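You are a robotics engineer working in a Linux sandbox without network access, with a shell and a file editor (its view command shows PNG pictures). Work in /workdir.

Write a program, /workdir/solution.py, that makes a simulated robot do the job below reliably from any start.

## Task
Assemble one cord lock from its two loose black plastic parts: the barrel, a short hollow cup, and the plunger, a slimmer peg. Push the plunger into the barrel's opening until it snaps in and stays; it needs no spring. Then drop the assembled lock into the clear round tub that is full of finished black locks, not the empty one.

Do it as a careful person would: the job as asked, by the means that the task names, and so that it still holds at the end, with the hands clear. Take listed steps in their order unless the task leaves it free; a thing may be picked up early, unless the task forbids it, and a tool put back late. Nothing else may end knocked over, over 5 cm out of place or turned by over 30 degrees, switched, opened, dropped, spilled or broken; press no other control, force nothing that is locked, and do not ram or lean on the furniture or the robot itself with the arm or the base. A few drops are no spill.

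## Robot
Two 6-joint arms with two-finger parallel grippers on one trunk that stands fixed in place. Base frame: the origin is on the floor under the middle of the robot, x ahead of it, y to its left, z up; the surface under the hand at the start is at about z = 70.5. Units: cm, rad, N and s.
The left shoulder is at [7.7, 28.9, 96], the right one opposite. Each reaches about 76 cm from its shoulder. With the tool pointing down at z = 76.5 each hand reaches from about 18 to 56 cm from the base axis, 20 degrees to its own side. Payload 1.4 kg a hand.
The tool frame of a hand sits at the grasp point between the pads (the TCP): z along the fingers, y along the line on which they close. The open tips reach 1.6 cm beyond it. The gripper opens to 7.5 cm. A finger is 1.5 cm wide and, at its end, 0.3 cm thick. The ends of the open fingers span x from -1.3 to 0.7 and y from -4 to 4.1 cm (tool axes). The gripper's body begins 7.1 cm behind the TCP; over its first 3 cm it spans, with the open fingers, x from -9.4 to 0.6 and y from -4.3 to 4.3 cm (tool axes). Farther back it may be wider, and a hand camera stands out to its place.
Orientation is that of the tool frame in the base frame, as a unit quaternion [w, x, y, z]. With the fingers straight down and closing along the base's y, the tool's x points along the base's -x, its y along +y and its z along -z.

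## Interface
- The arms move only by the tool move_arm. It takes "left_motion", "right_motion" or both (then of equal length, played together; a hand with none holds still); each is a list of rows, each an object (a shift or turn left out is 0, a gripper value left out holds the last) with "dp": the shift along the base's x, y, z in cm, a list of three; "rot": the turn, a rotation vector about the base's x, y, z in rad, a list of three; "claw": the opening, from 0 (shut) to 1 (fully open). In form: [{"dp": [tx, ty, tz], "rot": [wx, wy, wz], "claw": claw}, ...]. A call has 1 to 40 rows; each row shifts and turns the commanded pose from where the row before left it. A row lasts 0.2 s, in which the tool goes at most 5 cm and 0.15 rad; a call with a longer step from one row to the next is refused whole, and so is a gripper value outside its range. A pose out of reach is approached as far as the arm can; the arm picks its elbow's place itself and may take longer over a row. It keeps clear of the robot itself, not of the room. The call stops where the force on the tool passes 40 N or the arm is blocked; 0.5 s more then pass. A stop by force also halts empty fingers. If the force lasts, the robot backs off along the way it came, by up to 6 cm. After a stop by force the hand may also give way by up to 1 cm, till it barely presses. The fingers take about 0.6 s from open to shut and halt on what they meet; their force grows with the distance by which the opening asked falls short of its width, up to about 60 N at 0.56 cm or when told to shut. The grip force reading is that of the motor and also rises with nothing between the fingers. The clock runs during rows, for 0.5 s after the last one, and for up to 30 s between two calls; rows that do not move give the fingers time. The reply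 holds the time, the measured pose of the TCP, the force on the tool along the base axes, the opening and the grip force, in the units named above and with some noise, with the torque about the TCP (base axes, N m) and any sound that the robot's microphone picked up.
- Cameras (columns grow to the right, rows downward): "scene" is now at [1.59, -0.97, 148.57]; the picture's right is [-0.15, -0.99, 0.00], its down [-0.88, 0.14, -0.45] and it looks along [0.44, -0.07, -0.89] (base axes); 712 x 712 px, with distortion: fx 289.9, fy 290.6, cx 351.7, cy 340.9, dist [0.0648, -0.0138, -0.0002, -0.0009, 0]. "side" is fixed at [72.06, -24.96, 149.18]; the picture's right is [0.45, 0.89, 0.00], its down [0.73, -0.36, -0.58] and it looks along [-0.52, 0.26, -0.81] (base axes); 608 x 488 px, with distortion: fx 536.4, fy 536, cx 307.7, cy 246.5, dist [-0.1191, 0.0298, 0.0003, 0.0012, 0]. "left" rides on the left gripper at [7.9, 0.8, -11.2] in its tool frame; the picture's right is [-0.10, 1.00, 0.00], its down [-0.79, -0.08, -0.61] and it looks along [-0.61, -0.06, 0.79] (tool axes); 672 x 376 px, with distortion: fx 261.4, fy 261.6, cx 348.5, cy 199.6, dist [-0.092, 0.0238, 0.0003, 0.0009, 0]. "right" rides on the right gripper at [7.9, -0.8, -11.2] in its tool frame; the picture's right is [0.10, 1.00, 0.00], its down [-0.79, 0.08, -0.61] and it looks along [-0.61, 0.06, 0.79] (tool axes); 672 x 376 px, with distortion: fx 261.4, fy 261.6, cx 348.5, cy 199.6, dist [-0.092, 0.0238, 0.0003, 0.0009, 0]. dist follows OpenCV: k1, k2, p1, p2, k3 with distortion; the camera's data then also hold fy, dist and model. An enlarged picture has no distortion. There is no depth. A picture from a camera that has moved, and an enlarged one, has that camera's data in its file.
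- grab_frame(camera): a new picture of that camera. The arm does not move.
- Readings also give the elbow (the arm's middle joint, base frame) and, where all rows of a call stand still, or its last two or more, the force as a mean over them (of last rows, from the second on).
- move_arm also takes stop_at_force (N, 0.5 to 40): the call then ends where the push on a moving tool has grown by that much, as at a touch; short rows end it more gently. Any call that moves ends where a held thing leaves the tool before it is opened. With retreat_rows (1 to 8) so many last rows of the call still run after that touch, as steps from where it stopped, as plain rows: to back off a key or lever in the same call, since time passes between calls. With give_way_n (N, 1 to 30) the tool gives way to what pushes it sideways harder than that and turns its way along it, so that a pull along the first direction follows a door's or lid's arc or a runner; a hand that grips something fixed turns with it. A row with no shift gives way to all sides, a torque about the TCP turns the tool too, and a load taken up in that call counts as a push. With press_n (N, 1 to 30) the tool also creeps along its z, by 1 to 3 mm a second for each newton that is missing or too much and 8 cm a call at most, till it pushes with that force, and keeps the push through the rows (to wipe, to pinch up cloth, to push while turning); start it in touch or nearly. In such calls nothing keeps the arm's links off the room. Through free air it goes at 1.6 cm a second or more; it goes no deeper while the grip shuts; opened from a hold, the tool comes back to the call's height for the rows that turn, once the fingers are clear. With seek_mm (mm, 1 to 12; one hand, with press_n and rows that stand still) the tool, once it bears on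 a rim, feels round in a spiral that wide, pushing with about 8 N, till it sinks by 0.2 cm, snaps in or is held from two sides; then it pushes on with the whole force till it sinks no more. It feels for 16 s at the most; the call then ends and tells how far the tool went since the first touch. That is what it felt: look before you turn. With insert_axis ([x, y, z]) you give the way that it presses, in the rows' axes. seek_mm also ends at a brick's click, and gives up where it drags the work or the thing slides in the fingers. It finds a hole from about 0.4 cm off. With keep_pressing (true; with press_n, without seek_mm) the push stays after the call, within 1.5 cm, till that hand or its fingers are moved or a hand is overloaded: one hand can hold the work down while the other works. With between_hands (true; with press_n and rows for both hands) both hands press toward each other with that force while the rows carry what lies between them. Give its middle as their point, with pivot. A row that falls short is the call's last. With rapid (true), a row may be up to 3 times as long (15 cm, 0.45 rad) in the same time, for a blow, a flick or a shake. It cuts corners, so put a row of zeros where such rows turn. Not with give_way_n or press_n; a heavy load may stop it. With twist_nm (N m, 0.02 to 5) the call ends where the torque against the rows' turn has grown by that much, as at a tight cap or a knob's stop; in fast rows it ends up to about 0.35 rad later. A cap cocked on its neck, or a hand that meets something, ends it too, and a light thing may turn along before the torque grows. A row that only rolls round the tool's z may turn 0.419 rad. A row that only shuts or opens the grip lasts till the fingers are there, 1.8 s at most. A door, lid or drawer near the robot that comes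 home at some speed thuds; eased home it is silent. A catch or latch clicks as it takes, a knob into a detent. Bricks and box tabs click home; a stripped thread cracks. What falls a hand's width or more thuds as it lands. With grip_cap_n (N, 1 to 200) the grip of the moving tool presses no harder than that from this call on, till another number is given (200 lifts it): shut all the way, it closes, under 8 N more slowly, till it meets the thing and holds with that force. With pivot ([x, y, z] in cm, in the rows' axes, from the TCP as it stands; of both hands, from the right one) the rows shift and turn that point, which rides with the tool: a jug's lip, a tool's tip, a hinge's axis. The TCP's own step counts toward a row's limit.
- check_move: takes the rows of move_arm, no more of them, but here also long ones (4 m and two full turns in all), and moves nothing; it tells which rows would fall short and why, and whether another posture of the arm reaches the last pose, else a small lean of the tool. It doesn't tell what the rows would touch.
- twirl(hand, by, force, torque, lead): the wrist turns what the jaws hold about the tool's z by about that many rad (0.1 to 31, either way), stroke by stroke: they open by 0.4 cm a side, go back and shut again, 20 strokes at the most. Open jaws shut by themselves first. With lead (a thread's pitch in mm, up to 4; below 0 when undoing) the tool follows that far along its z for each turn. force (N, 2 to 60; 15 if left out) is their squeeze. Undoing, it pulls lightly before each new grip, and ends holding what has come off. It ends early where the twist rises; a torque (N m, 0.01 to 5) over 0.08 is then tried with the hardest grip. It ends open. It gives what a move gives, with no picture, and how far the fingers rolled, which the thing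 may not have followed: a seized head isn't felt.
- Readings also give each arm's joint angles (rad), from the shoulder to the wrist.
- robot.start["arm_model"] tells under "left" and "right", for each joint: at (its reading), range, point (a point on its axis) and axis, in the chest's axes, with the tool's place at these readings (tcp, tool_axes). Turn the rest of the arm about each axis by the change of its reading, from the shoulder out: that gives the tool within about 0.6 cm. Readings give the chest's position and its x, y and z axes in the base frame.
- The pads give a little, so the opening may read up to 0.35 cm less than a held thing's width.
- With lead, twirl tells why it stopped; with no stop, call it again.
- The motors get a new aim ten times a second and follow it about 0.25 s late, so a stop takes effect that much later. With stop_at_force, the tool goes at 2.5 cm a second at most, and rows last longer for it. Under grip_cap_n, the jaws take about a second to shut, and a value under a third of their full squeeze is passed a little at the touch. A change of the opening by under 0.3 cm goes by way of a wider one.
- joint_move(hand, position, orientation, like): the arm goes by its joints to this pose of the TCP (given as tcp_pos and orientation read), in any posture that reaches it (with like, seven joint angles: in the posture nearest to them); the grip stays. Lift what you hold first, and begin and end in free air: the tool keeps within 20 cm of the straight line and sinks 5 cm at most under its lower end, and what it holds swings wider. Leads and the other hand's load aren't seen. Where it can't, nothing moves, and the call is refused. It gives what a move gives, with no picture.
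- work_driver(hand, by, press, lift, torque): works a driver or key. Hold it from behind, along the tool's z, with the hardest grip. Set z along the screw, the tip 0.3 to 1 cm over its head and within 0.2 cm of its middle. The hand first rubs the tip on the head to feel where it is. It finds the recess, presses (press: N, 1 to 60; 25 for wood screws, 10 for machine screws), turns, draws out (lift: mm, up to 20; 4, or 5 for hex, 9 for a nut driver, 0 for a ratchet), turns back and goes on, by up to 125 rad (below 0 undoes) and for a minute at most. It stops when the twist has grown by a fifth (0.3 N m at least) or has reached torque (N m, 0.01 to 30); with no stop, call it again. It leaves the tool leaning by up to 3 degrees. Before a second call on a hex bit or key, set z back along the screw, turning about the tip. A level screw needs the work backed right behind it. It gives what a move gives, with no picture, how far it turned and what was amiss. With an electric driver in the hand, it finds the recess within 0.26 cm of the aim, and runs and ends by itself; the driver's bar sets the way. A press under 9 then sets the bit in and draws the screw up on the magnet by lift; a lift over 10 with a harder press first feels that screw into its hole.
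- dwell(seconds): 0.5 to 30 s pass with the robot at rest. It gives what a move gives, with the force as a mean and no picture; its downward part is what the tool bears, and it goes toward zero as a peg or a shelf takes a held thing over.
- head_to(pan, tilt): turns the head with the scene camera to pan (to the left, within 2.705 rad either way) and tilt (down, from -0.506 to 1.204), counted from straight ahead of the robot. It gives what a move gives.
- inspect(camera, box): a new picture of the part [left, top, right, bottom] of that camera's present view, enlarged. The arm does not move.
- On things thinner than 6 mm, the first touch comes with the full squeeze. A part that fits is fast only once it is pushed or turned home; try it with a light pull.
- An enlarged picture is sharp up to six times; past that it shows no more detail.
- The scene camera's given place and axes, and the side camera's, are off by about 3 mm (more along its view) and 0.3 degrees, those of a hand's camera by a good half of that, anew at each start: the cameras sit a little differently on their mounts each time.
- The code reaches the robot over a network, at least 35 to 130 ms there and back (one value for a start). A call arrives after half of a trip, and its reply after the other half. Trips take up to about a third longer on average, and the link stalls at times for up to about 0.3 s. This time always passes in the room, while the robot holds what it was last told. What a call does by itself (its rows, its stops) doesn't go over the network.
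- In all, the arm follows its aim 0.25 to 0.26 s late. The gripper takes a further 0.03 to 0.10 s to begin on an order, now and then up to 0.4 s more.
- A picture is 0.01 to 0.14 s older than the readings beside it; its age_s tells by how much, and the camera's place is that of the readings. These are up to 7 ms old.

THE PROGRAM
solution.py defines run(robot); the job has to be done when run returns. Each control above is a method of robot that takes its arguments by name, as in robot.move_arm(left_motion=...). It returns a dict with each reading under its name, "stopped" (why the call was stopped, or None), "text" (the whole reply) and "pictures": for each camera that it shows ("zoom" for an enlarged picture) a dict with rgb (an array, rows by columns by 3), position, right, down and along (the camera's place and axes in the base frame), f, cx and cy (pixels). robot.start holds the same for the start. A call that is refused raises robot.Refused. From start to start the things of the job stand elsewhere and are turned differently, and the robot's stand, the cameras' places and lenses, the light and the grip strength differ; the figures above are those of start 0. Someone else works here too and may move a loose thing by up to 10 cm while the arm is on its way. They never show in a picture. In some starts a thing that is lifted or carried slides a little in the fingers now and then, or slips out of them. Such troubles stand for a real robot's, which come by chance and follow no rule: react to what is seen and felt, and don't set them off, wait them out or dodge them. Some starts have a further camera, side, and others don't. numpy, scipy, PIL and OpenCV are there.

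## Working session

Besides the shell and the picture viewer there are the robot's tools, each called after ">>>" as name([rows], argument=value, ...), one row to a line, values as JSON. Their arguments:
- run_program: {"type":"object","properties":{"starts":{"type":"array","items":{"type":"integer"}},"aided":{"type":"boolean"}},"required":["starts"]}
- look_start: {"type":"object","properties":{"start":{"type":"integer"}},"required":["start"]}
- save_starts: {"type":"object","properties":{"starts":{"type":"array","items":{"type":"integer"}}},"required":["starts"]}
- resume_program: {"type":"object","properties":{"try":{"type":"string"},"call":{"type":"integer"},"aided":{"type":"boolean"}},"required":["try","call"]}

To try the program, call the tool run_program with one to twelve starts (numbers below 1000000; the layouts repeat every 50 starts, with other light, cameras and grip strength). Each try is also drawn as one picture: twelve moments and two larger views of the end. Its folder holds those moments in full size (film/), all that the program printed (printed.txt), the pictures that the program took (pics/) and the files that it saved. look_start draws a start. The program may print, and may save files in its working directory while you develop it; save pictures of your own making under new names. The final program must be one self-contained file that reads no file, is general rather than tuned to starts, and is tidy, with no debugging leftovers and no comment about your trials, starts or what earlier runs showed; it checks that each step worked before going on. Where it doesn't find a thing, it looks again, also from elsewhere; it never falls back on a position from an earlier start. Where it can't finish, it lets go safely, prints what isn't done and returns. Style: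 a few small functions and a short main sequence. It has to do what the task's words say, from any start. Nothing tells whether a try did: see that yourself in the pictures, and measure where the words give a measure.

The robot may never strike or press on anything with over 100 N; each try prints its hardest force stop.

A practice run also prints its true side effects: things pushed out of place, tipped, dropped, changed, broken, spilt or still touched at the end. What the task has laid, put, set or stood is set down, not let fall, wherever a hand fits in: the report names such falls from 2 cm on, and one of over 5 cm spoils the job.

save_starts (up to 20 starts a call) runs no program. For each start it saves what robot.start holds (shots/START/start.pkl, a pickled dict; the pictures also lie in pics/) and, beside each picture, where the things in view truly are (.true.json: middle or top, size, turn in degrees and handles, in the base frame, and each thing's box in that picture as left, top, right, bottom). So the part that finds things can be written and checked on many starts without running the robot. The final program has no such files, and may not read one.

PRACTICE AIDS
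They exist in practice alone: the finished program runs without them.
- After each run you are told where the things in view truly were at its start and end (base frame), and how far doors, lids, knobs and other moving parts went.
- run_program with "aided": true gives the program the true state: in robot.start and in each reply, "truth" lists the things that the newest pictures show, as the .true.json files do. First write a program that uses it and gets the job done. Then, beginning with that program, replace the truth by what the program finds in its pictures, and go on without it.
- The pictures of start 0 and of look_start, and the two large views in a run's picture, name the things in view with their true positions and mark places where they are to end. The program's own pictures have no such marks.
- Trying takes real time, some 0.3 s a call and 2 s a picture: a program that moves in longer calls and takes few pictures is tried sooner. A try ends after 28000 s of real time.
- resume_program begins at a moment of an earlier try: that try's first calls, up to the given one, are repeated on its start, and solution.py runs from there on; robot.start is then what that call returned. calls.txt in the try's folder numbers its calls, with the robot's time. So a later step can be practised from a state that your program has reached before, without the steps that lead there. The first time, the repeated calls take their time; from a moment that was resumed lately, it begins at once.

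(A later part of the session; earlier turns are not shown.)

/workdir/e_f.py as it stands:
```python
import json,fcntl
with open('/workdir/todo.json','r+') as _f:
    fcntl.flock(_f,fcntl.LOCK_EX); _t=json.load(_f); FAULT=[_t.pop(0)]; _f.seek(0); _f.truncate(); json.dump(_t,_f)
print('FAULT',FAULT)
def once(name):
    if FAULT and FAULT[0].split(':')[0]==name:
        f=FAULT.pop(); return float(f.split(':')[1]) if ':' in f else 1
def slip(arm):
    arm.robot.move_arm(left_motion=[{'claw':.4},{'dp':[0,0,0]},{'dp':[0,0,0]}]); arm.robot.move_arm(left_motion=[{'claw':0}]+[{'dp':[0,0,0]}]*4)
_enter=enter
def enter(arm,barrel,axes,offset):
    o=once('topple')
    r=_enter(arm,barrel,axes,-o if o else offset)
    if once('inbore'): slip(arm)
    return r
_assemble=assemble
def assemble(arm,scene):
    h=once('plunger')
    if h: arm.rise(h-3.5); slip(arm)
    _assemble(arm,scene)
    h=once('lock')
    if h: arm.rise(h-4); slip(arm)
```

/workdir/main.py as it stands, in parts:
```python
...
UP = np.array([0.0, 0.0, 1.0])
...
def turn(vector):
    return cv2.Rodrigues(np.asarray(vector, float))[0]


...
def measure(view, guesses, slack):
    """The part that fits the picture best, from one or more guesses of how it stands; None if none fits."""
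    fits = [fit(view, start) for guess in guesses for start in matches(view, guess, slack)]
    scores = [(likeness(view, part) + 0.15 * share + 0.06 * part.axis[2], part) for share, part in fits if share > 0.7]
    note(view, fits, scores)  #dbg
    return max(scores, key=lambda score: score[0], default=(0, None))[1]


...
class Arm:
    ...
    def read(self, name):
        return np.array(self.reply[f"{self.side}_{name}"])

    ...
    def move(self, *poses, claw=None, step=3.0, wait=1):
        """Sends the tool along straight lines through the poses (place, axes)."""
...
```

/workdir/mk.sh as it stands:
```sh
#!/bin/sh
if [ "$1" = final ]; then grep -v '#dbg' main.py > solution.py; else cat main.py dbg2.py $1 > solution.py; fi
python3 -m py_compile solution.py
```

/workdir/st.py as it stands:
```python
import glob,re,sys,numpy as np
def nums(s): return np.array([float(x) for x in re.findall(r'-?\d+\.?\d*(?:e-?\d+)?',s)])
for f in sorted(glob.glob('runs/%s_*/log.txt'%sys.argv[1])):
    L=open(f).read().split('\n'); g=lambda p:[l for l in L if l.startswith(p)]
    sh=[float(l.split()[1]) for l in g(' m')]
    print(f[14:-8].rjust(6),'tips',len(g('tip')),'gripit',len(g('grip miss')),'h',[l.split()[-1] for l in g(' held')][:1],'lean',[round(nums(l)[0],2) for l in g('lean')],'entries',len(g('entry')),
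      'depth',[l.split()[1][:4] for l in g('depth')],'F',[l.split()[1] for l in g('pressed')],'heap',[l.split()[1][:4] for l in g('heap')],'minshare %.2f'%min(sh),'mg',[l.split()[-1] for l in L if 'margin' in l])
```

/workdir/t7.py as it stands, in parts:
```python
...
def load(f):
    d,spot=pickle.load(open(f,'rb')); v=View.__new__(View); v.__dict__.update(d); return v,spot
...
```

>>> run_program(starts=[3000,3002,3003,3005,3006,3007,3008,3009,3010,3013,3014,3019])

```text
start 3000: the program ran to its end; ended at 101 s after 89 calls; force stops 0; side effects: none; picture: runs/054_start3000/film.png
truly, at the start (base frame, cm): lock barrel middle [37.7, 8.3, 71.2], turned -54.0 degrees; tub of cord locks middle [35.5, -17.6, 73.8], turned -137.0 degrees; lock plunger middle [54.5, 0.0, 71.2], turned -90.0 degrees; empty clear tub middle [56.2, -15.5, 73.8], turned -90.0 degrees; bag of springs middle [35.4, -40.2, 71.7]
truly, at the end (base frame, cm): lock barrel middle [34.0, -14.7, 75.0], turned -103.0 degrees; tub of cord locks middle [35.5, -17.6, 73.8], turned -137.0 degrees; bag of springs middle [35.4, -40.2, 71.7]; tally count key middle [40.6, -62.7, 72.6], slid to -0.0 (shut 0.0, open 0.2); tally counter middle [42.0, -63.5, 71.5], turned -90.0 degrees; lock plunger middle [33.2, -14.5, 75.1], turned -106.0 degrees; kitchen scale tare button middle [56.9, -39.0, 72.4], slid to -0.0 (shut 0.0, open 0.2)
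truly, parts that move: tally count key slides from 0 (shut) to 2 (open) mm: -0 at the start, -0 to -0 on the way, -0 at the end; tally reset key slides from 0 (shut) to 2 (open) mm: -0 at the start, -0 to -0 on the way, -0 at the end; kitchen scale tare button slides from 0 (shut) to 2 (open) mm: -0 at the start, -0 to -0 on the way, -0 at the end; press counter reset key slides from 0 (shut) to 2 (open) mm: -0 at the start, -0 to -0 on the way, -0 at the end; lock spring coils slides from 0 (shut) to 7 (open) mm: 0 at the start, 0 to 0 on the way, 0 at the end
Done: the lock is in the tub of finished locks.

start 3002: the program ran to its end; ended at 88 s after 69 calls; force stops 0; side effects: none; picture: runs/054_start3002/film.png
truly, at the start (base frame, cm): lock barrel middle [43.3, 19.8, 71.2], turned -150.0 degrees; tub of cord locks middle [40.0, -8.5, 73.8], turned -97.0 degrees; bag of springs middle [45.4, -35.2, 71.7]
truly, at the end (base frame, cm): lock barrel middle [39.7, -7.4, 75.5], turned 108.0 degrees; tub of cord locks middle [40.0, -8.5, 73.8], turned -97.0 degrees; bag of springs middle [45.4, -35.2, 71.7]; tally count key middle [50.6, -57.7, 72.6], slid to -0.0 (shut 0.0, open 0.2); tally counter middle [52.0, -58.5, 71.5], turned -90.0 degrees
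truly, parts that move: tally count key slides from 0 (shut) to 2 (open) mm: -0 at the start, -0 to -0 on the way, -0 at the end; kitchen scale tare button slides from 0 (shut) to 2 (open) mm: -0 at the start, -0 to -0 on the way, -0 at the end; lock spring coils slides from 0 (shut) to 7 (open) mm: 0 at the start, 0 to 0 on the way, 0 at the end
Done: the lock is in the tub of finished locks.

start 3003: the program ran to its end; ended at 86 s after 64 calls; force stops 0; side effects: none; picture: runs/054_start3003/film.png
truly, at the start (base frame, cm): lock barrel middle [58.0, 4.7, 71.2], turned 105.0 degrees; tub of cord locks middle [47.7, -18.1, 73.8], turned 145.0 degrees; bag of springs middle [45.4, -40.2, 71.7]; lock plunger middle [64.5, 0.0, 71.2], turned -90.0 degrees
truly, at the end (base frame, cm): lock barrel middle [44.3, -16.3, 74.3], turned 133.0 degrees; tub of cord locks middle [47.7, -18.1, 73.8], turned 145.0 degrees; bag of springs middle [45.4, -40.2, 71.7]; tally count key middle [50.6, -62.7, 72.6], slid to -0.0 (shut 0.0, open 0.2); tally counter middle [52.0, -63.5, 71.5], turned -90.0 degrees
truly, parts that move: tally count key slides from 0 (shut) to 2 (open) mm: -0 at the start, -0 to -0 on the way, -0 at the end; tally reset key slides from 0 (shut) to 2 (open) mm: -0 at the start, -0 to -0 on the way, -0 at the end; kitchen scale tare button slides from 0 (shut) to 2 (open) mm: -0 at the start, -0 to -0 on the way, -0 at the end; lock spring coils slides from 0 (shut) to 7 (open) mm: 0 at the start, 0 to 0 on the way, 0 at the end
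Done: the lock is in the tub of finished locks.

start 3005: the program ran to its end; ended at 115 s after 108 calls; force stops 0; side effects: none; picture: runs/054_start3005/film.png
truly, at the start (base frame, cm): lock barrel middle [47.0, 4.2, 71.2], turned -146.0 degrees; tub of cord locks middle [31.4, -17.3, 73.8], turned 167.0 degrees; empty clear tub middle [56.2, -20.5, 73.8], turned -90.0 degrees; lock plunger middle [54.5, -5.0, 71.2], turned -90.0 degrees; bag of springs middle [35.4, -45.2, 71.7]
truly, at the end (base frame, cm): lock barrel middle [27.4, -16.5, 74.5], turned 101.0 degrees; tub of cord locks middle [31.4, -17.3, 73.8], turned 167.0 degrees; bag of springs middle [35.4, -45.2, 71.7]; tally count key middle [40.6, -67.7, 72.6], slid to -0.0 (shut 0.0, open 0.2); tally counter middle [42.0, -68.5, 71.5], turned -90.0 degrees; lock plunger middle [26.8, -16.7, 74.1], turned 43.0 degrees; kitchen scale tare button middle [56.9, -44.0, 72.4], slid to -0.0 (shut 0.0, open 0.2)
truly, parts that move: tally count key slides from 0 (shut) to 2 (open) mm: -0 at the start, -0 to -0 on the way, -0 at the end; tally reset key slides from 0 (shut) to 2 (open) mm: -0 at the start, -0 to -0 on the way, -0 at the end; kitchen scale tare button slides from 0 (shut) to 2 (open) mm: -0 at the start, -0 to -0 on the way, -0 at the end; lock spring coils slides from 0 (shut) to 7 (open) mm: 0 at the start, 0 to 0 on the way, 0 at the end
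Done: the lock is in the tub of finished locks.

start 3006: the program ran to its end; ended at 118 s after 103 calls; force stops 0; side effects: none; picture: runs/054_start3006/film.png
truly, at the start (base frame, cm): lock barrel middle [52.2, 9.8, 71.2], turned 107.0 degrees; tub of cord locks middle [45.5, -18.9, 73.8], turned 124.0 degrees; bag of springs middle [45.4, -40.2, 71.7]
truly, at the end (base frame, cm): lock barrel middle [42.8, -16.2, 74.1], turned 20.0 degrees; tub of cord locks middle [45.5, -18.9, 73.8], turned 124.0 degrees; bag of springs middle [45.4, -40.2, 71.7]; tally count key middle [50.6, -62.7, 72.6], slid to -0.0 (shut 0.0, open 0.2); tally counter middle [52.0, -63.5, 71.5], turned -90.0 degrees
truly, parts that move: tally count key slides from 0 (shut) to 2 (open) mm: -0 at the start, -0 to -0 on the way, -0 at the end; tally reset key slides from 0 (shut) to 2 (open) mm: -0 at the start, -0 to -0 on the way, -0 at the end; kitchen scale tare button slides from 0 (shut) to 2 (open) mm: -0 at the start, -0 to -0 on the way, -0 at the end; lock spring coils slides from 0 (shut) to 7 (open) mm: 0 at the start, 0 to 0 on the way, 0 at the end
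Done: the lock is in the tub of finished locks.

start 3007: the program ran to its end; ended at 102 s after 84 calls; force stops 0; side effects: none; picture: runs/054_start3007/film.png
truly, at the start (base frame, cm): lock barrel middle [46.5, 16.9, 71.2], turned -141.0 degrees; tub of cord locks middle [38.7, -21.6, 73.8], turned 93.0 degrees; bag of springs middle [40.4, -45.2, 71.7]; empty clear tub middle [61.2, -20.5, 73.8], turned -90.0 degrees; lock plunger middle [59.5, -5.0, 71.2], turned -90.0 degrees
truly, at the end (base frame, cm): lock barrel middle [38.2, -17.8, 74.1], turned 162.0 degrees; tub of cord locks middle [38.7, -21.6, 73.8], turned 93.0 degrees; bag of springs middle [40.4, -45.2, 71.7]; tally count key middle [45.6, -67.7, 72.6], slid to -0.0 (shut 0.0, open 0.2); tally counter middle [47.0, -68.5, 71.5], turned -90.0 degrees; lock plunger middle [37.9, -17.6, 74.8], turned -132.0 degrees
truly, parts that move: tally count key slides from 0 (shut) to 2 (open) mm: -0 at the start, -0 to -0 on the way, -0 at the end; tally reset key slides from 0 (shut) to 2 (open) mm: -0 at the start, -0 to -0 on the way, -0 at the end; kitchen scale tare button slides from 0 (shut) to 2 (open) mm: -0 at the start, -0 to -0 on the way, -0 at the end; lock spring coils slides from 0 (shut) to 7 (open) mm: 0 at the start, 0 to 0 on the way, 0 at the end
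Done: the lock is in the tub of finished locks.

start 3008: the program ran to its end; ended at 97 s after 84 calls; force stops 0; side effects: none; picture: runs/054_start3008/film.png
truly, at the start (base frame, cm): lock barrel middle [55.1, 14.3, 71.2], turned -124.0 degrees; tub of cord locks middle [39.1, -15.5, 73.8], turned -92.0 degrees; bag of springs middle [45.4, -40.2, 71.7]; empty clear tub middle [66.2, -15.5, 73.8], turned -90.0 degrees
truly, at the end (base frame, cm): lock barrel middle [37.7, -11.9, 75.3], turned 138.0 degrees; tub of cord locks middle [39.1, -15.5, 73.8], turned -92.0 degrees; bag of springs middle [45.4, -40.2, 71.7]; tally count key middle [50.6, -62.7, 72.6], slid to -0.0 (shut 0.0, open 0.2); tally counter middle [52.0, -63.5, 71.5], turned -90.0 degrees
truly, parts that move: tally count key slides from 0 (shut) to 2 (open) mm: -0 at the start, -0 to -0 on the way, -0 at the end; tally reset key slides from 0 (shut) to 2 (open) mm: -0 at the start, -0 to -0 on the way, -0 at the end; lock spring coils slides from 0 (shut) to 7 (open) mm: 0 at the start, 0 to 0 on the way, 0 at the end; kitchen scale tare button slides from 0 (shut) to 2 (open) mm: -0 at the start, -0 to -0 on the way, -0 at the end
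Done: the lock is in the tub of finished locks.

start 3009: the program ran to its end; ended at 83 s after 64 calls; force stops 0; side effects: none; picture: runs/054_start3009/film.png
truly, at the start (base frame, cm): lock barrel middle [36.0, 9.6, 71.2], turned -129.0 degrees; tub of cord locks middle [38.6, -12.1, 73.8], turned 90.0 degrees; bag of springs middle [40.4, -45.2, 71.7]; empty clear tub middle [61.2, -20.5, 73.8], turned -90.0 degrees; lock plunger middle [59.5, -5.0, 71.2], turned -90.0 degrees
truly, at the end (base frame, cm): lock barrel middle [38.3, -7.9, 74.5], turned 165.0 degrees; tub of cord locks middle [38.6, -12.1, 73.8], turned 90.0 degrees; bag of springs middle [40.4, -45.2, 71.7]; tally count key middle [45.6, -67.7, 72.6], slid to -0.0 (shut 0.0, open 0.2); tally counter middle [47.0, -68.5, 71.5], turned -90.0 degrees
truly, parts that move: tally count key slides from 0 (shut) to 2 (open) mm: -0 at the start, -0 to -0 on the way, -0 at the end; tally reset key slides from 0 (shut) to 2 (open) mm: -0 at the start, -0 to -0 on the way, -0 at the end; kitchen scale tare button slides from 0 (shut) to 2 (open) mm: -0 at the start, -0 to -0 on the way, -0 at the end; lock spring coils slides from 0 (shut) to 7 (open) mm: 0 at the start, 0 to 0 on the way, 0 at the end
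Done: the lock is in the tub of finished locks.

start 3010: the program ran to its end; ended at 76 s after 58 calls; force stops 0; side effects: none; picture: runs/054_start3010/film.png
truly, at the start (base frame, cm): lock barrel middle [46.5, 2.6, 71.2], turned -172.0 degrees; tub of cord locks middle [37.2, -10.6, 73.8], turned -151.0 degrees; lock plunger middle [54.5, 0.0, 71.2], turned -90.0 degrees; empty clear tub middle [56.2, -15.5, 73.8], turned -90.0 degrees; bag of springs middle [35.4, -40.2, 71.7]
truly, at the end (base frame, cm): lock barrel middle [36.4, -7.6, 75.0], turned 96.0 degrees; tub of cord locks middle [37.2, -10.6, 73.8], turned -151.0 degrees; bag of springs middle [35.4, -40.2, 71.7]; tally count key middle [40.6, -62.7, 72.6], slid to -0.0 (shut 0.0, open 0.2); tally counter middle [42.0, -63.5, 71.5], turned -90.0 degrees
truly, parts that move: tally count key slides from 0 (shut) to 2 (open) mm: -0 at the start, -0 to -0 on the way, -0 at the end; tally reset key slides from 0 (shut) to 2 (open) mm: -0 at the start, -0 to -0 on the way, -0 at the end; kitchen scale tare button slides from 0 (shut) to 2 (open) mm: -0 at the start, -0 to -0 on the way, -0 at the end; lock spring coils slides from 0 (shut) to 7 (open) mm: 0 at the start, 0 to 0 on the way, 0 at the end
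Done: the lock is in the tub of finished locks.

start 3013: the program ran to its end; ended at 105 s after 100 calls; force stops 0; side effects: none; picture: runs/054_start3013/film.png
truly, at the start (base frame, cm): lock barrel middle [53.2, 26.4, 71.2], turned 99.0 degrees; tub of cord locks middle [39.7, -10.4, 73.8], turned -114.0 degrees; lock plunger middle [59.5, 5.0, 71.2], turned -90.0 degrees; bag of springs middle [40.4, -35.2, 71.7]; empty clear tub middle [61.2, -10.5, 73.8], turned -90.0 degrees
truly, at the end (base frame, cm): lock barrel middle [36.1, -7.2, 74.5], turned 126.0 degrees; tub of cord locks middle [39.7, -10.4, 73.8], turned -114.0 degrees; tally count key middle [45.6, -57.7, 72.6], slid to -0.0 (shut 0.0, open 0.2); bag of springs middle [40.4, -35.2, 71.7]; tally counter middle [47.0, -58.5, 71.5], turned -90.0 degrees
truly, parts that move: tally count key slides from 0 (shut) to 2 (open) mm: -0 at the start, -0 to -0 on the way, -0 at the end; tally reset key slides from 0 (shut) to 2 (open) mm: -0 at the start, -0 to -0 on the way, -0 at the end; kitchen scale tare button slides from 0 (shut) to 2 (open) mm: -0 at the start, -0 to -0 on the way, -0 at the end; lock spring coils slides from 0 (shut) to 7 (open) mm: 0 at the start, 0 to 0 on the way, 0 at the end
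Done: the lock is in the tub of finished locks.

start 3014: the program ran to its end; ended at 183 s after 139 calls; force stops 0; side effects: none; picture: runs/054_start3014/film.png
truly, at the start (base frame, cm): lock barrel middle [55.9, 10.3, 71.2], turned -125.0 degrees; tub of cord locks middle [36.8, -11.6, 73.8], turned 121.0 degrees; bag of springs middle [35.4, -35.2, 71.7]; empty clear tub middle [56.2, -10.5, 73.8], turned -90.0 degrees; lock plunger middle [54.5, 5.0, 71.2], turned -90.0 degrees; kitchen scale tare button middle [56.9, -34.0, 72.4], slid to -0.0 (shut 0.0, open 0.2)
truly, at the end (base frame, cm): lock barrel middle [34.4, -8.1, 74.3], turned 93.0 degrees; tub of cord locks middle [36.8, -11.6, 73.8], turned 121.0 degrees; tally count key middle [40.6, -57.7, 72.6], slid to -0.0 (shut 0.0, open 0.2); bag of springs middle [35.4, -35.2, 71.7]; tally counter middle [42.0, -58.5, 71.5], turned -90.0 degrees
truly, parts that move: kitchen scale tare button slides from 0 (shut) to 2 (open) mm: -0 at the start, -0 to -0 on the way, -0 at the end; tally count key slides from 0 (shut) to 2 (open) mm: -0 at the start, -0 to -0 on the way, -0 at the end; tally reset key slides from 0 (shut) to 2 (open) mm: -0 at the start, -0 to -0 on the way, -0 at the end; press counter reset key slides from 0 (shut) to 2 (open) mm: -0 at the start, -0 to -0 on the way, -0 at the end; lock spring coils slides from 0 (shut) to 7 (open) mm: 0 at the start, 0 to 0 on the way, 0 at the end
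Trying again: no barrel is to be seen within reach.
Set down [ 0.56  2.03 -0.91] 0.5614611817197859 [48.75 34.05 71.5 ] [ 0.55 -0.01 -0.84]
Trying again: the barrel is out of reach with this grip.
Done: the lock is in the tub of finished locks.

start 3019: the program ran to its end; ended at 100 s after 95 calls; force stops 0; side effects: none; picture: runs/054_start3019/film.png
truly, at the start (base frame, cm): lock barrel middle [33.2, 17.6, 71.2], turned -94.0 degrees; tub of cord locks middle [31.6, -13.7, 73.8], turned -136.0 degrees; lock plunger middle [54.5, 0.0, 71.2], turned -90.0 degrees; empty clear tub middle [56.2, -15.5, 73.8], turned -90.0 degrees; bag of springs middle [35.4, -40.2, 71.7]
truly, at the end (base frame, cm): lock barrel middle [29.7, -9.1, 74.9], turned -66.0 degrees; tub of cord locks middle [31.6, -13.7, 73.8], turned -136.0 degrees; bag of springs middle [35.4, -40.2, 71.7]; tally count key middle [40.6, -62.7, 72.6], slid to -0.0 (shut 0.0, open 0.2); tally counter middle [42.0, -63.5, 71.5], turned -90.0 degrees; kitchen scale tare button middle [56.9, -39.0, 72.4], slid to -0.0 (shut 0.0, open 0.2)
truly, parts that move: tally count key slides from 0 (shut) to 2 (open) mm: -0 at the start, -0 to -0 on the way, -0 at the end; tally reset key slides from 0 (shut) to 2 (open) mm: -0 at the start, -0 to -0 on the way, -0 at the end; kitchen scale tare button slides from 0 (shut) to 2 (open) mm: -0 at the start, -0 to -0 on the way, -0 at the end; lock spring coils slides from 0 (shut) to 7 (open) mm: 0 at the start, 0 to 0 on the way, 0 at the end
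Done: the lock is in the tub of finished locks.
```

```bash
cd /workdir && python3 st.py 054 | tr -d "'"
```

```text
  3000 tips 1 gripit 2 h [1.08] lean [np.float64(0.3)] entries 16 depth [0.68, 0.71, 0.71] F [3] heap [1.0] minshare 0.87 mg [0.182, 0.036]
  3002 tips 1 gripit 2 h [1.04] lean [np.float64(0.3)] entries 5 depth [0.50, 0.65, 0.73] F [6] heap [1.0] minshare 0.93 mg [0.176, 0.069]
  3003 tips 1 gripit 4 h [0.92] lean [np.float64(0.15)] entries 2 depth [0.56, 0.58, 0.69] F [4] heap [0.99] minshare 0.94 mg [0.146, 0.038]
  3005 tips 1 gripit 6 h [1.06] lean [np.float64(0.3)] entries 4 depth [0.72, 0.64, 0.71] F [4] heap [1.0] minshare 0.89 mg [0.172, 0.077]
  3006 tips 1 gripit 8 h [0.98] lean [np.float64(0.19)] entries 2 depth [0.63, 0.72, 0.72] F [3] heap [0.98] minshare 0.92 mg [0.150, 0.045]
  3007 tips 1 gripit 2 h [1.08] lean [np.float64(0.29)] entries 10 depth [0.66, 0.71, 0.70] F [3] heap [1.0] minshare 0.91 mg [0.184, 0.068]
  3008 tips 1 gripit 2 h [0.93] lean [np.float64(0.24)] entries 9 depth [0.38, 0.48, 0.58, 0.69] F [6] heap [0.94] minshare 0.93 mg [0.191, 0.050]
  3009 tips 1 gripit 2 h [1.09] lean [np.float64(0.3)] entries 2 depth [0.17, 0.33, 0.58, 0.62, 0.70] F [5] heap [0.99] minshare 0.83 mg [0.172, 0.064]
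  3010 tips 1 gripit 2 h [1.11] lean [np.float64(0.3)] entries 2 depth [0.61, 0.60, 0.70] F [5] heap [1.0] minshare 0.79 mg [0.186, 0.084]
  3013 tips 1 gripit 4 h [0.96] lean [np.float64(0.3)] entries 11 depth [0.71, 0.63, 0.70] F [5] heap [1.0] minshare 0.80 mg [0.178, 0.086]
  3014 tips 1 gripit 5 h [0.97] lean [np.float64(0.26)] entries 3 depth [0.65, 0.64, 0.71] F [5] heap [0.99] minshare 0.00 mg [0.198, 0.084, 0.188, 0.075]
  3019 tips 1 gripit 5 h [0.99] lean [np.float64(0.3)] entries 6 depth [0.67, 0.72, 0.70] F [3] heap [1.0] minshare 0.78 mg [0.179, 0.078]
```

```bash
cd /workdir && grep -v "^grip miss" runs/054_start3014/log.txt | cut -c1-150 | head -32; ls runs/054_start3014/pics | head -30 | tr '\n' ' '; python3 - <<'E'
import cv2,glob,numpy as np
fs=sorted(glob.glob('/workdir/runs/054_start3014/pics/*zoom.png'))
im=cv2.imread(fs[1]); h,w=im.shape[:2]; a=cv2.resize(im[h//2-130:h//2+58,w//2-150:w//2+50],None,fx=2,fy=2,interpolation=cv2.INTER_CUBIC)
b=[cv2.imread(f) for f in sorted(glob.glob('/workdir/runs/054_start3014/d0*.jpg')) if f[-9:-6] in ('001','009','010','011')]
cv2.imwrite('/workdir/v/a.png',np.hstack([a,b[0],b[-2]]))
E
```

```text
tip [-0.17 -0.06 -0.06] 0.0008942528799948668
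spot [53.55  5.25 71.25] core -1.44 flank -0.47 around -0.02
spot [54.9  10.5  71.25] core -1.57 flank -1.36 around -0.50
 m1 0.99 plunger [55.06  3.93 71.38] [-0.5  1.1 57.3] score 1.145 margin 0.198
 m2 0.95 plunger [55.04  3.67 70.94] [-1.   0.9 57.3] score 1.083 
 m3 0.84 plunger [54.79  3.82 71.08] [-2.7  1.8 57.2] score 1.106 
 m4 0.75 plunger [54.75  3.87 71.08] [-2.9  2.  57.2] score 1.071 
 m5 1.00 plunger [54.12  4.14 73.53] [-1.2  1.2 57.3] score 1.134 
 held [ 0.87 -0.08  2.37] [-0.52 -0.01 -0.85] width 0.95 h 0.97
 m6 1.00 plunger [54.11  4.14 73.53] [-0.9  0.9 57.3] score 1.133 
 held [ 0.88 -0.07  2.37] [-0.53 -0.01 -0.85] width 0.95 h 0.97
 m7 0.71 plunger [55.59 11.69 72.99] [57.  -0.4  5.6] score 0.347 
 m8 0.10 barrel [53.12  4.21 69.87] [-29.9  47.7 -10.4] score 0.098 
Trying again: no barrel is to be seen within reach.
spot [63.75  5.85 71.25] core -1.58 flank -1.38 around -0.06
spot [50.55 36.75 71.25] core -1.56 flank -1.51 around -1.20
 m9 0.00 score 0.000 
 m10 1.00 plunger [48.65 34.02 73.96] [-1.3 -0.7 57.3] score 1.168 
 held [ 0.88 -0.07  2.36] [-0.53 -0.01 -0.85] width 0.95 h 0.96
 m11 1.00 barrel [65.33  4.73 71.39] [-0.1  0.1 57.3] score 1.113 margin 0.084
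Set down [ 0.56  2.03 -0.91] 0.5614611817197859 [48.75 34.05 71.5 ] [ 0.55 -0.01 -0.84]
touch [76.96 76.96 77.05 77.08 76.81 76.51 76.32 76.01 75.73 75.5  75.31 74.98 74.8  74.48 74.28 73.97 73.75 73.42 73.4  73.38 73.37 73.36] [48.22 34.
Trying again: the barrel is out of reach with this grip.
spot [63.75  5.85 71.25] core -1.58 flank -1.37 around -0.06
spot [48.75 34.2  71.25] core -1.49 flank -0.76 around -0.07
 m13 1.00 plunger [49.97 34.06 71.26] [-1.   0.4 57.3] score 1.144 margin 0.188
 m14 0.97 plunger [50.   33.9  71.06] [-2.3  0.4 57.2] score 1.106 
 m15 0.94 plunger [49.81 33.92 71.1 ] [-3.3  0.4 57.2] score 1.079 
 m16 0.97 plunger [49.77 33.99 71.12] [-3.3  0.3 57.2] score 1.076 
 m17 0.94 plunger [49.81 33.96 71.2 ] [-3.5  0.4 57.2] score 1.081 
 m18 1.00 plunger [49.98 33.89 74.48] [-2.3  1.4 57.2] score 1.173 
 held [ 0.99 -0.12  2.22] [-0.67  0.02 -0.74] width 0.91 h 0.92
000_left.json 000_left.png 000_right.json 000_right.png 000_scene.json 000_scene.png 000_side.json 000_side.png 005_zoom.json 005_zoom.png 007_scene.json 007_scene.png 008_zoom.json 008_zoom.png 011_zoom.json 011_zoom.png 014_zoom.json 014_zoom.png 017_zoom.json 017_zoom.png 024_zoom.json 024_zoom.png 028_zoom.json 028_zoom.png 029_zoom.json 029_zoom.png 031_zoom.json 031_zoom.png 034_zoom.json 034_zoom.png Traceback (most recent call last):
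  File "<stdin>", line 5, in <module>
    return _nx.concatenate(arrs, 1, dtype=dtype, casting=casting)
           ~~~~~~~~~~~~~~~^^^^^^^^^^^^^^^^^^^^^^^^^^^^^^^^^^^^^^^
ValueError: all the input array dimensions except for the concatenation axis must match exactly, but along dimension 0, the array at index 0 has size 376 and the array at index 1 has size 378
```

View /workdir/v/a.png

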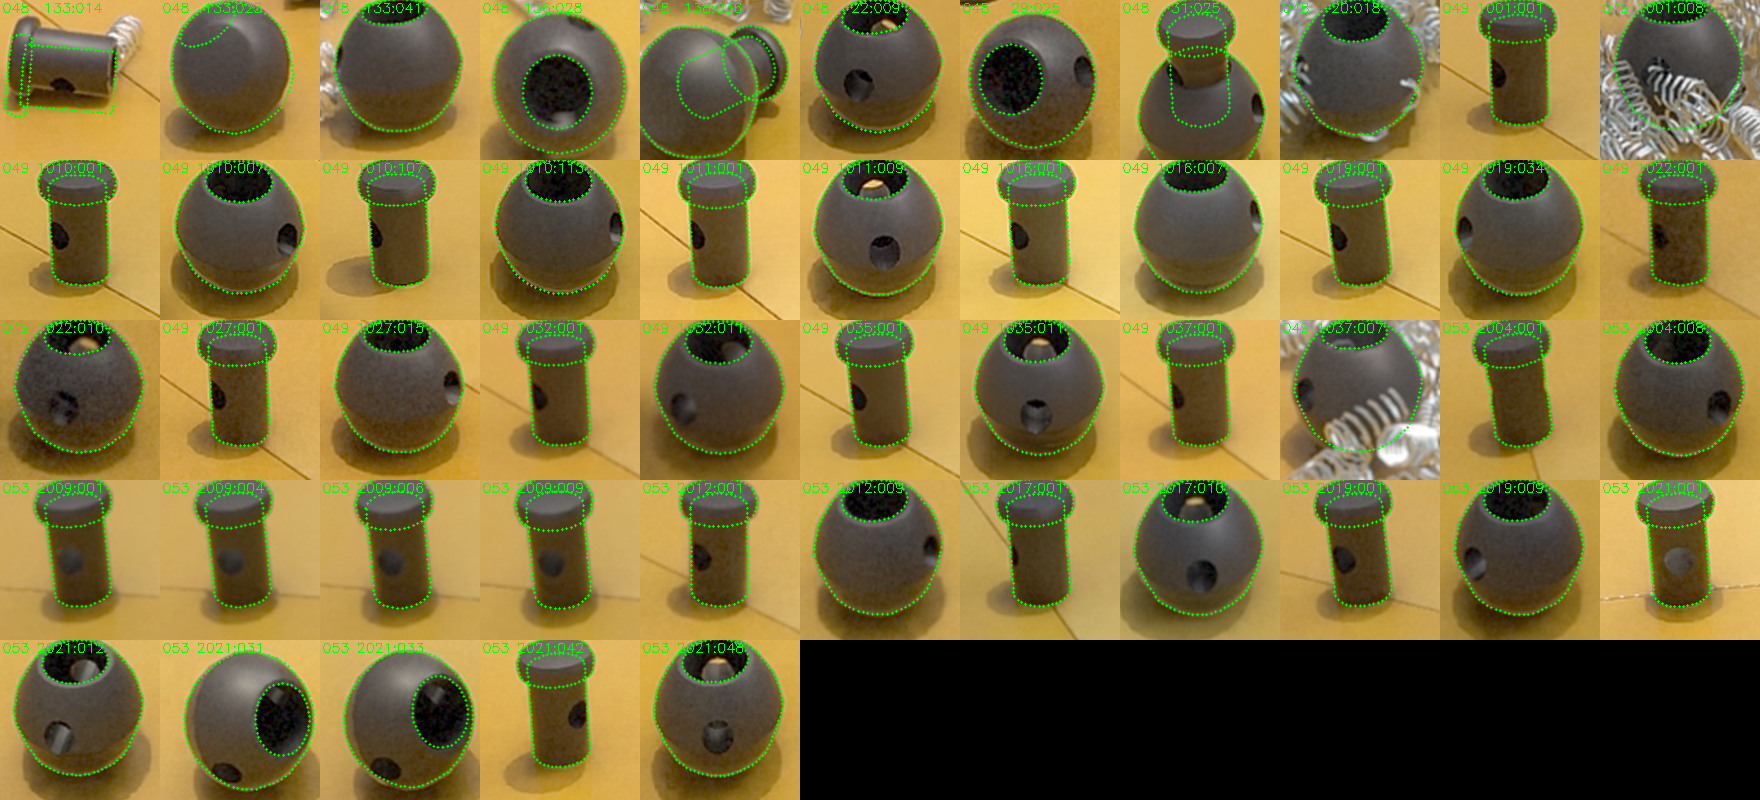

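```bash
cd /workdir && python3 - <<'E'
import cv2,glob,numpy as np,json
fs=[f for f in sorted(glob.glob('runs/054_start3014/pics/*zoom.png')) if json.load(open(f[:-3]+'json'))['position'][2]>130]
ims=[cv2.resize(cv2.imread(f)[230:418,200:420],None,fx=2,fy=2,interpolation=cv2.INTER_CUBIC) for f in fs[:2]]+[cv2.imread('runs/054_start3014/d007_m.jpg')[:376]]
cv2.imwrite('v/a.png',np.hstack(ims))
E
```

```text
(no output)
```

View /workdir/v/a.png

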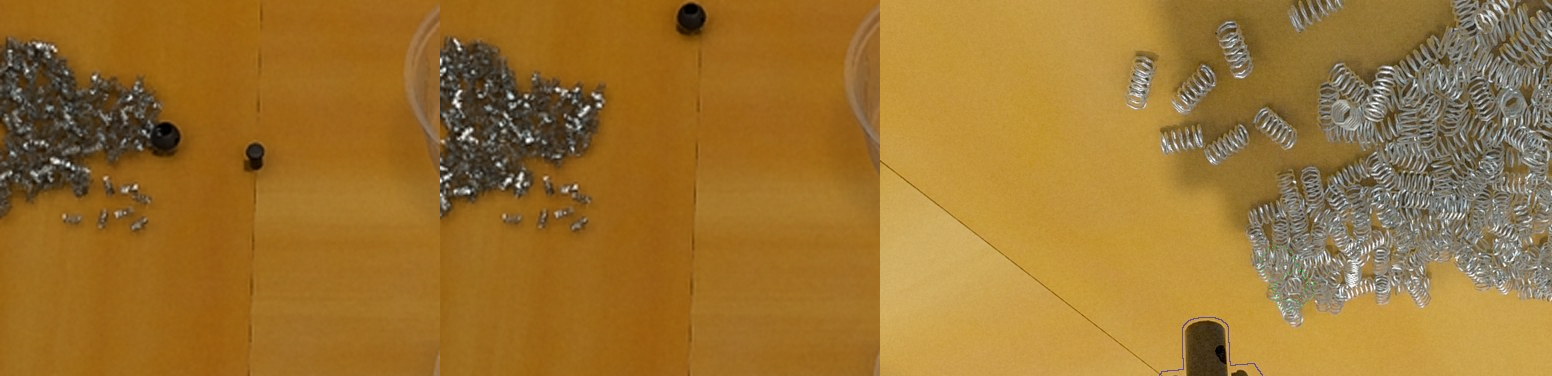

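```bash
cd /workdir && python3 - <<'E'
s=open('main.py').read()
s=s.replace('''    return max(scores, key=lambda score: score[0], default=(0, None))[1]
''','''    return max([(0.7, None)] + scores, key=lambda score: score[0])[1]
''')
open('main.py','w').write(s)
s=open('e_f.py').read()
s=s.replace("    h=once('lock')\n","    h=once('lock')\n").replace('''    _assemble(arm,scene)
''','''    t=once('tumble')
    if t: arm.move((arm.aim[0]+2*UP,turn(t*arm.aim[1][:,1])@arm.aim[1])); slip(arm)
    t=once('tumbleside')
    if t: arm.move((arm.aim[0]+2*UP,arm.aim[1]@turn([0,0,t]))); slip(arm)
    _assemble(arm,scene)
''')
open('e_f.py','w').write(s)
E
echo '["tumble:0.5","tumbleside:1.0","tumbleside:-1.0","tumble:-0.35","lock:9","lock:6","inbore","inbore","topple:0.45","topple:0.4"]' > todo.json; ./mk.sh e_f.py
```

```text
(no output)
```

>>> run_program(starts=[4015,4018,4023,4024,4026,4028,4030,4033,4034,4036], aided=true)

```text
start 4015: the program ran to its end; ended at 102 s after 85 calls; force stops 0; side effects: none; picture: runs/055_start4015/film.png
truly, at the start (base frame, cm): lock barrel middle [55.2, 2.4, 71.2], turned -102.0 degrees; tub of cord locks middle [46.2, -16.1, 73.8], turned 86.0 degrees; bag of springs middle [40.4, -40.2, 71.7]; empty clear tub middle [61.2, -15.5, 73.8], turned -90.0 degrees; lock plunger middle [59.5, 0.0, 71.2], turned -90.0 degrees; kitchen scale tare button middle [61.9, -39.0, 72.4], slid to -0.0 (shut 0.0, open 0.2); kitchen scale middle [70.5, -33.5, 71.4], turned -90.0 degrees
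truly, at the end (base frame, cm): lock barrel middle [45.9, -12.4, 74.1], turned -148.0 degrees; tub of cord locks middle [46.2, -16.1, 73.8], turned 86.0 degrees; bag of springs middle [40.4, -40.2, 71.7]; tally count key middle [45.6, -62.7, 72.6], slid to -0.0 (shut 0.0, open 0.2); tally counter middle [47.0, -63.5, 71.5], turned -90.0 degrees
truly, parts that move: kitchen scale tare button slides from 0 (shut) to 2 (open) mm: -0 at the start, -0 to -0 on the way, -0 at the end; tally count key slides from 0 (shut) to 2 (open) mm: -0 at the start, -0 to -0 on the way, -0 at the end; tally reset key slides from 0 (shut) to 2 (open) mm: -0 at the start, -0 to -0 on the way, -0 at the end; lock spring coils slides from 0 (shut) to 7 (open) mm: 0 at the start, 0 to 0 on the way, 0 at the end
FAULT ['tumble:0.5']
Trying again: the arm stopped: out of reach.
Done: the lock is in the tub of finished locks.

start 4018: the program ran to its end; ended at 156 s after 125 calls; force stops 0; side effects: none; picture: runs/055_start4018/film.png
truly, at the start (base frame, cm): lock barrel middle [50.8, 5.6, 71.2], turned -117.0 degrees; tub of cord locks middle [45.9, -10.3, 73.8], turned 131.0 degrees; bag of springs middle [45.4, -35.2, 71.7]; lock plunger middle [64.5, 5.0, 71.2], turned -90.0 degrees; empty clear tub middle [66.2, -10.5, 73.8], turned -90.0 degrees
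truly, at the end (base frame, cm): lock barrel middle [42.7, -7.5, 74.3], turned -14.0 degrees; tub of cord locks middle [45.9, -10.3, 73.8], turned 131.0 degrees; bag of springs middle [45.4, -35.2, 71.7]; tally count key middle [50.6, -57.7, 72.6], slid to -0.0 (shut 0.0, open 0.2); tally counter middle [52.0, -58.5, 71.5], turned -90.0 degrees
truly, parts that move: tally count key slides from 0 (shut) to 2 (open) mm: -0 at the start, -0 to -0 on the way, -0 at the end; tally reset key slides from 0 (shut) to 2 (open) mm: -0 at the start, -0 to -0 on the way, -0 at the end; lock spring coils slides from 0 (shut) to 7 (open) mm: 0 at the start, 0 to 0 on the way, 0 at the end; kitchen scale tare button slides from 0 (shut) to 2 (open) mm: -0 at the start, -0 to -0 on the way, -0 at the end
FAULT ['lock:6']
Trying again: the fingers are empty.
Done: the lock is in the tub of finished locks.

start 4023: the program ran to its end; ended at 281 s after 276 calls; force stops 0; side effects: none; picture: runs/055_start4023/film.png
truly, at the start (base frame, cm): lock barrel middle [51.6, 7.4, 71.2], turned -180.0 degrees; tub of cord locks middle [42.5, -14.5, 73.8], turned -143.0 degrees; empty clear tub middle [61.2, -20.5, 73.8], turned -90.0 degrees; bag of springs middle [40.4, -45.2, 71.7]; lock plunger middle [59.5, -5.0, 71.2], turned -90.0 degrees
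truly, at the end (base frame, cm): lock barrel middle [40.5, -13.5, 75.2], turned 0.0 degrees; tub of cord locks middle [42.5, -14.5, 73.8], turned -143.0 degrees; bag of springs middle [40.4, -45.2, 71.7]; tally count key middle [45.6, -67.7, 72.6], slid to -0.0 (shut 0.0, open 0.2); tally counter middle [47.0, -68.5, 71.5], turned -90.0 degrees
truly, parts that move: tally count key slides from 0 (shut) to 2 (open) mm: -0 at the start, -0 to -0 on the way, -0 at the end; tally reset key slides from 0 (shut) to 2 (open) mm: -0 at the start, -0 to -0 on the way, -0 at the end; kitchen scale tare button slides from 0 (shut) to 2 (open) mm: -0 at the start, -0 to -0 on the way, -0 at the end; lock spring coils slides from 0 (shut) to 7 (open) mm: 0 at the start, 0 to 0 on the way, 0 at the end
FAULT ['topple:0.45']
MISS 0.06
Trying again: the barrel has gone from under the plunger.
Set down [ 0.74  2.21 -0.73] 0.7422459383009024 [42.15 27.15 71.5 ] [ 0.67  0.02 -0.74]
Set down [-0.75  0.72 -2.22] -0.66 [48.75 33.6  71.5 ] [-0.08  0.61 -0.79]
Trying again: the barrel has fallen over.
Done: the lock is in the tub of finished locks.

start 4024: the program ran to its end; ended at 117 s after 108 calls; force stops 0; side effects: none; picture: runs/055_start4024/film.png
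truly, at the start (base frame, cm): lock barrel middle [44.4, 19.3, 71.2], turned 159.0 degrees; tub of cord locks middle [42.6, -16.3, 73.8], turned -161.0 degrees; bag of springs middle [45.4, -40.2, 71.7]; empty clear tub middle [66.2, -15.5, 73.8], turned -90.0 degrees; lock plunger middle [64.5, 0.0, 71.2], turned -90.0 degrees
truly, at the end (base frame, cm): lock barrel middle [42.5, -13.4, 75.1], turned 53.0 degrees; tub of cord locks middle [42.6, -16.3, 73.8], turned -161.0 degrees; bag of springs middle [45.4, -40.2, 71.7]; tally count key middle [50.6, -62.7, 72.6], slid to -0.0 (shut 0.0, open 0.2); tally counter middle [52.0, -63.5, 71.5], turned -90.0 degrees
truly, parts that move: tally count key slides from 0 (shut) to 2 (open) mm: -0 at the start, -0 to -0 on the way, -0 at the end; tally reset key slides from 0 (shut) to 2 (open) mm: -0 at the start, -0 to -0 on the way, -0 at the end; kitchen scale tare button slides from 0 (shut) to 2 (open) mm: -0 at the start, -0 to -0 on the way, -0 at the end; lock spring coils slides from 0 (shut) to 7 (open) mm: 0 at the start, 0 to 0 on the way, 0 at the end
FAULT ['inbore']
Done: the lock is in the tub of finished locks.

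start 4026: the program ran to its end; ended at 199 s after 156 calls; force stops 0; side effects: none; picture: runs/055_start4026/film.png
truly, at the start (base frame, cm): lock barrel middle [48.7, 2.5, 71.2], turned -176.0 degrees; tub of cord locks middle [37.8, -9.2, 73.8], turned -106.0 degrees; bag of springs middle [40.4, -40.2, 71.7]; empty clear tub middle [61.2, -15.5, 73.8], turned -90.0 degrees; lock plunger middle [59.5, 0.0, 71.2], turned -90.0 degrees
truly, at the end (base frame, cm): lock barrel middle [35.0, -7.7, 75.0], turned 78.0 degrees; tub of cord locks middle [37.8, -9.2, 73.8], turned -106.0 degrees; bag of springs middle [40.4, -40.2, 71.7]; tally count key middle [45.6, -62.7, 72.6], slid to -0.0 (shut 0.0, open 0.2); tally counter middle [47.0, -63.5, 71.5], turned -90.0 degrees
truly, parts that move: tally count key slides from 0 (shut) to 2 (open) mm: -0 at the start, -0 to -0 on the way, -0 at the end; tally reset key slides from 0 (shut) to 2 (open) mm: -0 at the start, -0 to -0 on the way, -0 at the end; kitchen scale tare button slides from 0 (shut) to 2 (open) mm: -0 at the start, -0 to -0 on the way, -0 at the end; lock spring coils slides from 0 (shut) to 7 (open) mm: 0 at the start, 0 to 0 on the way, 0 at the end
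FAULT ['tumble:-0.35']
Trying again: the fingers are empty.
Set down [-0.61  0.86 -2.08] -0.611713535278489 [40.05 28.35 71.5 ] [-0.3  -0.49 -0.82]
Trying again: the plunger has fallen over.
Done: the lock is in the tub of finished locks.

start 4028: the program ran to its end; ended at 115 s after 103 calls; force stops 0; side effects: none; picture: runs/055_start4028/film.png
truly, at the start (base frame, cm): lock barrel middle [38.1, 3.6, 71.2], turned -98.0 degrees; tub of cord locks middle [43.7, -10.0, 73.8], turned 125.0 degrees; bag of springs middle [40.4, -40.2, 71.7]; empty clear tub middle [61.2, -15.5, 73.8], turned -90.0 degrees; lock plunger middle [59.5, 0.0, 71.2], turned -90.0 degrees; kitchen scale tare button middle [61.9, -39.0, 72.4], slid to -0.0 (shut 0.0, open 0.2)
truly, at the end (base frame, cm): lock barrel middle [41.1, -6.5, 74.2], turned -130.0 degrees; tub of cord locks middle [43.7, -10.0, 73.8], turned 125.0 degrees; bag of springs middle [40.4, -40.2, 71.7]; tally count key middle [45.6, -62.7, 72.6], slid to -0.0 (shut 0.0, open 0.2); tally counter middle [47.0, -63.5, 71.5], turned -90.0 degrees
truly, parts that move: kitchen scale tare button slides from 0 (shut) to 2 (open) mm: -0 at the start, -0 to -0 on the way, -0 at the end; tally count key slides from 0 (shut) to 2 (open) mm: -0 at the start, -0 to -0 on the way, -0 at the end; tally reset key slides from 0 (shut) to 2 (open) mm: -0 at the start, -0 to -0 on the way, -0 at the end; lock spring coils slides from 0 (shut) to 7 (open) mm: 0 at the start, 0 to 0 on the way, 0 at the end
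FAULT ['inbore']
Done: the lock is in the tub of finished locks.

start 4030: the program ran to its end; ended at 281 s after 270 calls; force stops 0; side effects: none; picture: runs/055_start4030/film.png
truly, at the start (base frame, cm): lock barrel middle [47.1, 4.1, 71.2], turned -146.0 degrees; tub of cord locks middle [40.4, -10.7, 73.8], turned 70.0 degrees; bag of springs middle [40.4, -35.2, 71.7]; empty clear tub middle [61.2, -10.5, 73.8], turned -90.0 degrees; lock plunger middle [59.5, 5.0, 71.2], turned -90.0 degrees
truly, at the end (base frame, cm): lock barrel middle [38.3, -7.0, 74.1], turned 95.0 degrees; tub of cord locks middle [40.4, -10.7, 73.8], turned 70.0 degrees; tally count key middle [45.6, -57.7, 72.6], slid to -0.0 (shut 0.0, open 0.2); bag of springs middle [40.4, -35.2, 71.7]; tally counter middle [47.0, -58.5, 71.5], turned -90.0 degrees
truly, parts that move: tally count key slides from 0 (shut) to 2 (open) mm: -0 at the start, -0 to -0 on the way, -0 at the end; tally reset key slides from 0 (shut) to 2 (open) mm: -0 at the start, -0 to -0 on the way, -0 at the end; kitchen scale tare button slides from 0 (shut) to 2 (open) mm: -0 at the start, -0 to -0 on the way, -0 at the end; lock spring coils slides from 0 (shut) to 7 (open) mm: 0 at the start, 0 to 0 on the way, 0 at the end
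FAULT ['topple:0.4']
MISS 0.06
Trying again: the barrel has gone from under the plunger.
Set down [ 0.63  2.1  -0.84] 0.6266932328597896 [39.9  29.25 71.5 ] [ 0.59  0.11 -0.8 ]
Set down [-0.25  1.22 -1.72] -0.24977236154519522 [48.45 34.35 71.5 ] [-0.17  0.16 -0.97]
Trying again: the barrel has fallen over.
Done: the lock is in the tub of finished locks.

start 4033: the program ran to its end; ended at 303 s after 259 calls; force stops 0; side effects: none; picture: runs/055_start4033/film.png
truly, at the start (base frame, cm): lock barrel middle [50.9, 8.6, 71.2], turned -80.0 degrees; tub of cord locks middle [41.5, -10.1, 73.8], turned -173.0 degrees; bag of springs middle [40.4, -40.2, 71.7]; empty clear tub middle [61.2, -15.5, 73.8], turned -90.0 degrees; lock plunger middle [59.5, 0.0, 71.2], turned -90.0 degrees; kitchen scale tare button middle [61.9, -39.0, 72.4], slid to -0.0 (shut 0.0, open 0.2)
truly, at the end (base frame, cm): lock barrel middle [36.5, -10.5, 74.7], turned 27.0 degrees; tub of cord locks middle [41.5, -10.1, 73.8], turned -173.0 degrees; bag of springs middle [40.4, -40.2, 71.7]; tally count key middle [45.6, -62.7, 72.6], slid to -0.0 (shut 0.0, open 0.2); tally counter middle [47.0, -63.5, 71.5], turned -90.0 degrees
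truly, parts that move: kitchen scale tare button slides from 0 (shut) to 2 (open) mm: -0 at the start, -0 to -0 on the way, -0 at the end; tally count key slides from 0 (shut) to 2 (open) mm: -0 at the start, -0 to -0 on the way, -0 at the end; tally reset key slides from 0 (shut) to 2 (open) mm: -0 at the start, -0 to -0 on the way, -0 at the end; lock spring coils slides from 0 (shut) to 7 (open) mm: 0 at the start, 0 to 0 on the way, 0 at the end
FAULT ['tumbleside:1.0']
Trying again: the fingers are empty.
Set down [ 2.23 -2.59  0.76] 0.7553683212607218 [40.65 28.65 71.5 ] [-0.03 -0.67 -0.74]
Trying again: the plunger has fallen over.
Set down [-0.62  0.85 -2.09] -0.6222717485804017 [48.75 33.75 71.5 ] [ 0.03 -0.6  -0.8 ]
Trying again: the plunger has fallen over.
Done: the lock is in the tub of finished locks.

start 4034: the program ran to its end; ended at 182 s after 179 calls; force stops 0; side effects: none; picture: runs/055_start4034/film.png
truly, at the start (base frame, cm): lock barrel middle [47.7, 15.4, 71.2], turned -35.0 degrees; tub of cord locks middle [30.8, -4.8, 73.8], turned 177.0 degrees; empty clear tub middle [56.2, -15.5, 73.8], turned -90.0 degrees; lock plunger middle [54.5, 0.0, 71.2], turned -90.0 degrees; bag of springs middle [35.4, -40.2, 71.7]; kitchen scale tare button middle [56.9, -39.0, 72.4], slid to -0.0 (shut 0.0, open 0.2)
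truly, at the end (base frame, cm): lock barrel middle [30.3, -2.4, 75.5], turned -165.0 degrees; tub of cord locks middle [30.8, -4.8, 73.8], turned 177.0 degrees; bag of springs middle [35.4, -40.2, 71.7]; tally count key middle [40.6, -62.7, 72.6], slid to -0.0 (shut 0.0, open 0.2); tally counter middle [42.0, -63.5, 71.5], turned -90.0 degrees
truly, parts that move: kitchen scale tare button slides from 0 (shut) to 2 (open) mm: -0 at the start, -0 to -0 on the way, -0 at the end; tally count key slides from 0 (shut) to 2 (open) mm: -0 at the start, -0 to -0 on the way, -0 at the end; tally reset key slides from 0 (shut) to 2 (open) mm: -0 at the start, -0 to -0 on the way, -0 at the end; lock spring coils slides from 0 (shut) to 7 (open) mm: 0 at the start, 0 to 0 on the way, 0 at the end
FAULT ['lock:9']
MISS 0.06
Trying again: the fingers are empty.
Done: the lock is in the tub of finished locks.

start 4036: the program ran to its end; ended at 291 s after 145 calls; force stops 0; side effects: plunger tipped; picture: runs/055_start4036/film.png
truly, at the start (base frame, cm): lock barrel middle [44.3, 20.6, 71.2], turned -40.0 degrees; tub of cord locks middle [43.2, -5.5, 73.8], turned -81.0 degrees; bag of springs middle [40.4, -35.2, 71.7]; empty clear tub middle [61.2, -10.5, 73.8], turned -90.0 degrees; lock plunger middle [59.5, 5.0, 71.2], turned -90.0 degrees
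truly, at the end (base frame, cm): lock barrel middle [44.3, 20.6, 71.2], turned -40.0 degrees; tub of cord locks middle [43.2, -5.5, 73.8], turned -81.0 degrees; bag of springs middle [40.4, -35.2, 71.7]; tally count key middle [45.6, -57.7, 72.6], slid to -0.0 (shut 0.0, open 0.2); tally counter middle [47.0, -58.5, 71.5], turned -90.0 degrees
truly, parts that move: tally count key slides from 0 (shut) to 2 (open) mm: -0 at the start, -0 to -0 on the way, -0 at the end; tally reset key slides from 0 (shut) to 2 (open) mm: -0 at the start, -0 to -0 on the way, -0 at the end; lock spring coils slides from 0 (shut) to 7 (open) mm: 0 at the start, 0 to 0 on the way, 0 at the end; kitchen scale tare button slides from 0 (shut) to 2 (open) mm: -0 at the start, -0 to -0 on the way, -0 at the end
FAULT ['tumbleside:-1.0']
Trying again: the fingers are empty.
Trying again: the fingers are empty.
Trying again: no plunger is to be seen within reach.
Trying again: no plunger is to be seen within reach.
Trying again: no plunger is to be seen within reach.
Trying again: the arm stopped: out of reach.
Trying again: no plunger is to be seen within reach.
Trying again: no plunger is to be seen within reach.
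Trying again: no plunger is to be seen within reach.
Trying again: the arm stopped: out of reach.
Trying again: no plunger is to be seen within reach.
Trying again: no plunger is to be seen within reach.
Trying again: no plunger is to be seen within reach.
Trying again: the arm stopped: out of reach.
Trying again: no plunger is to be seen within reach.
Not done: no lock is assembled or in the tub.
```

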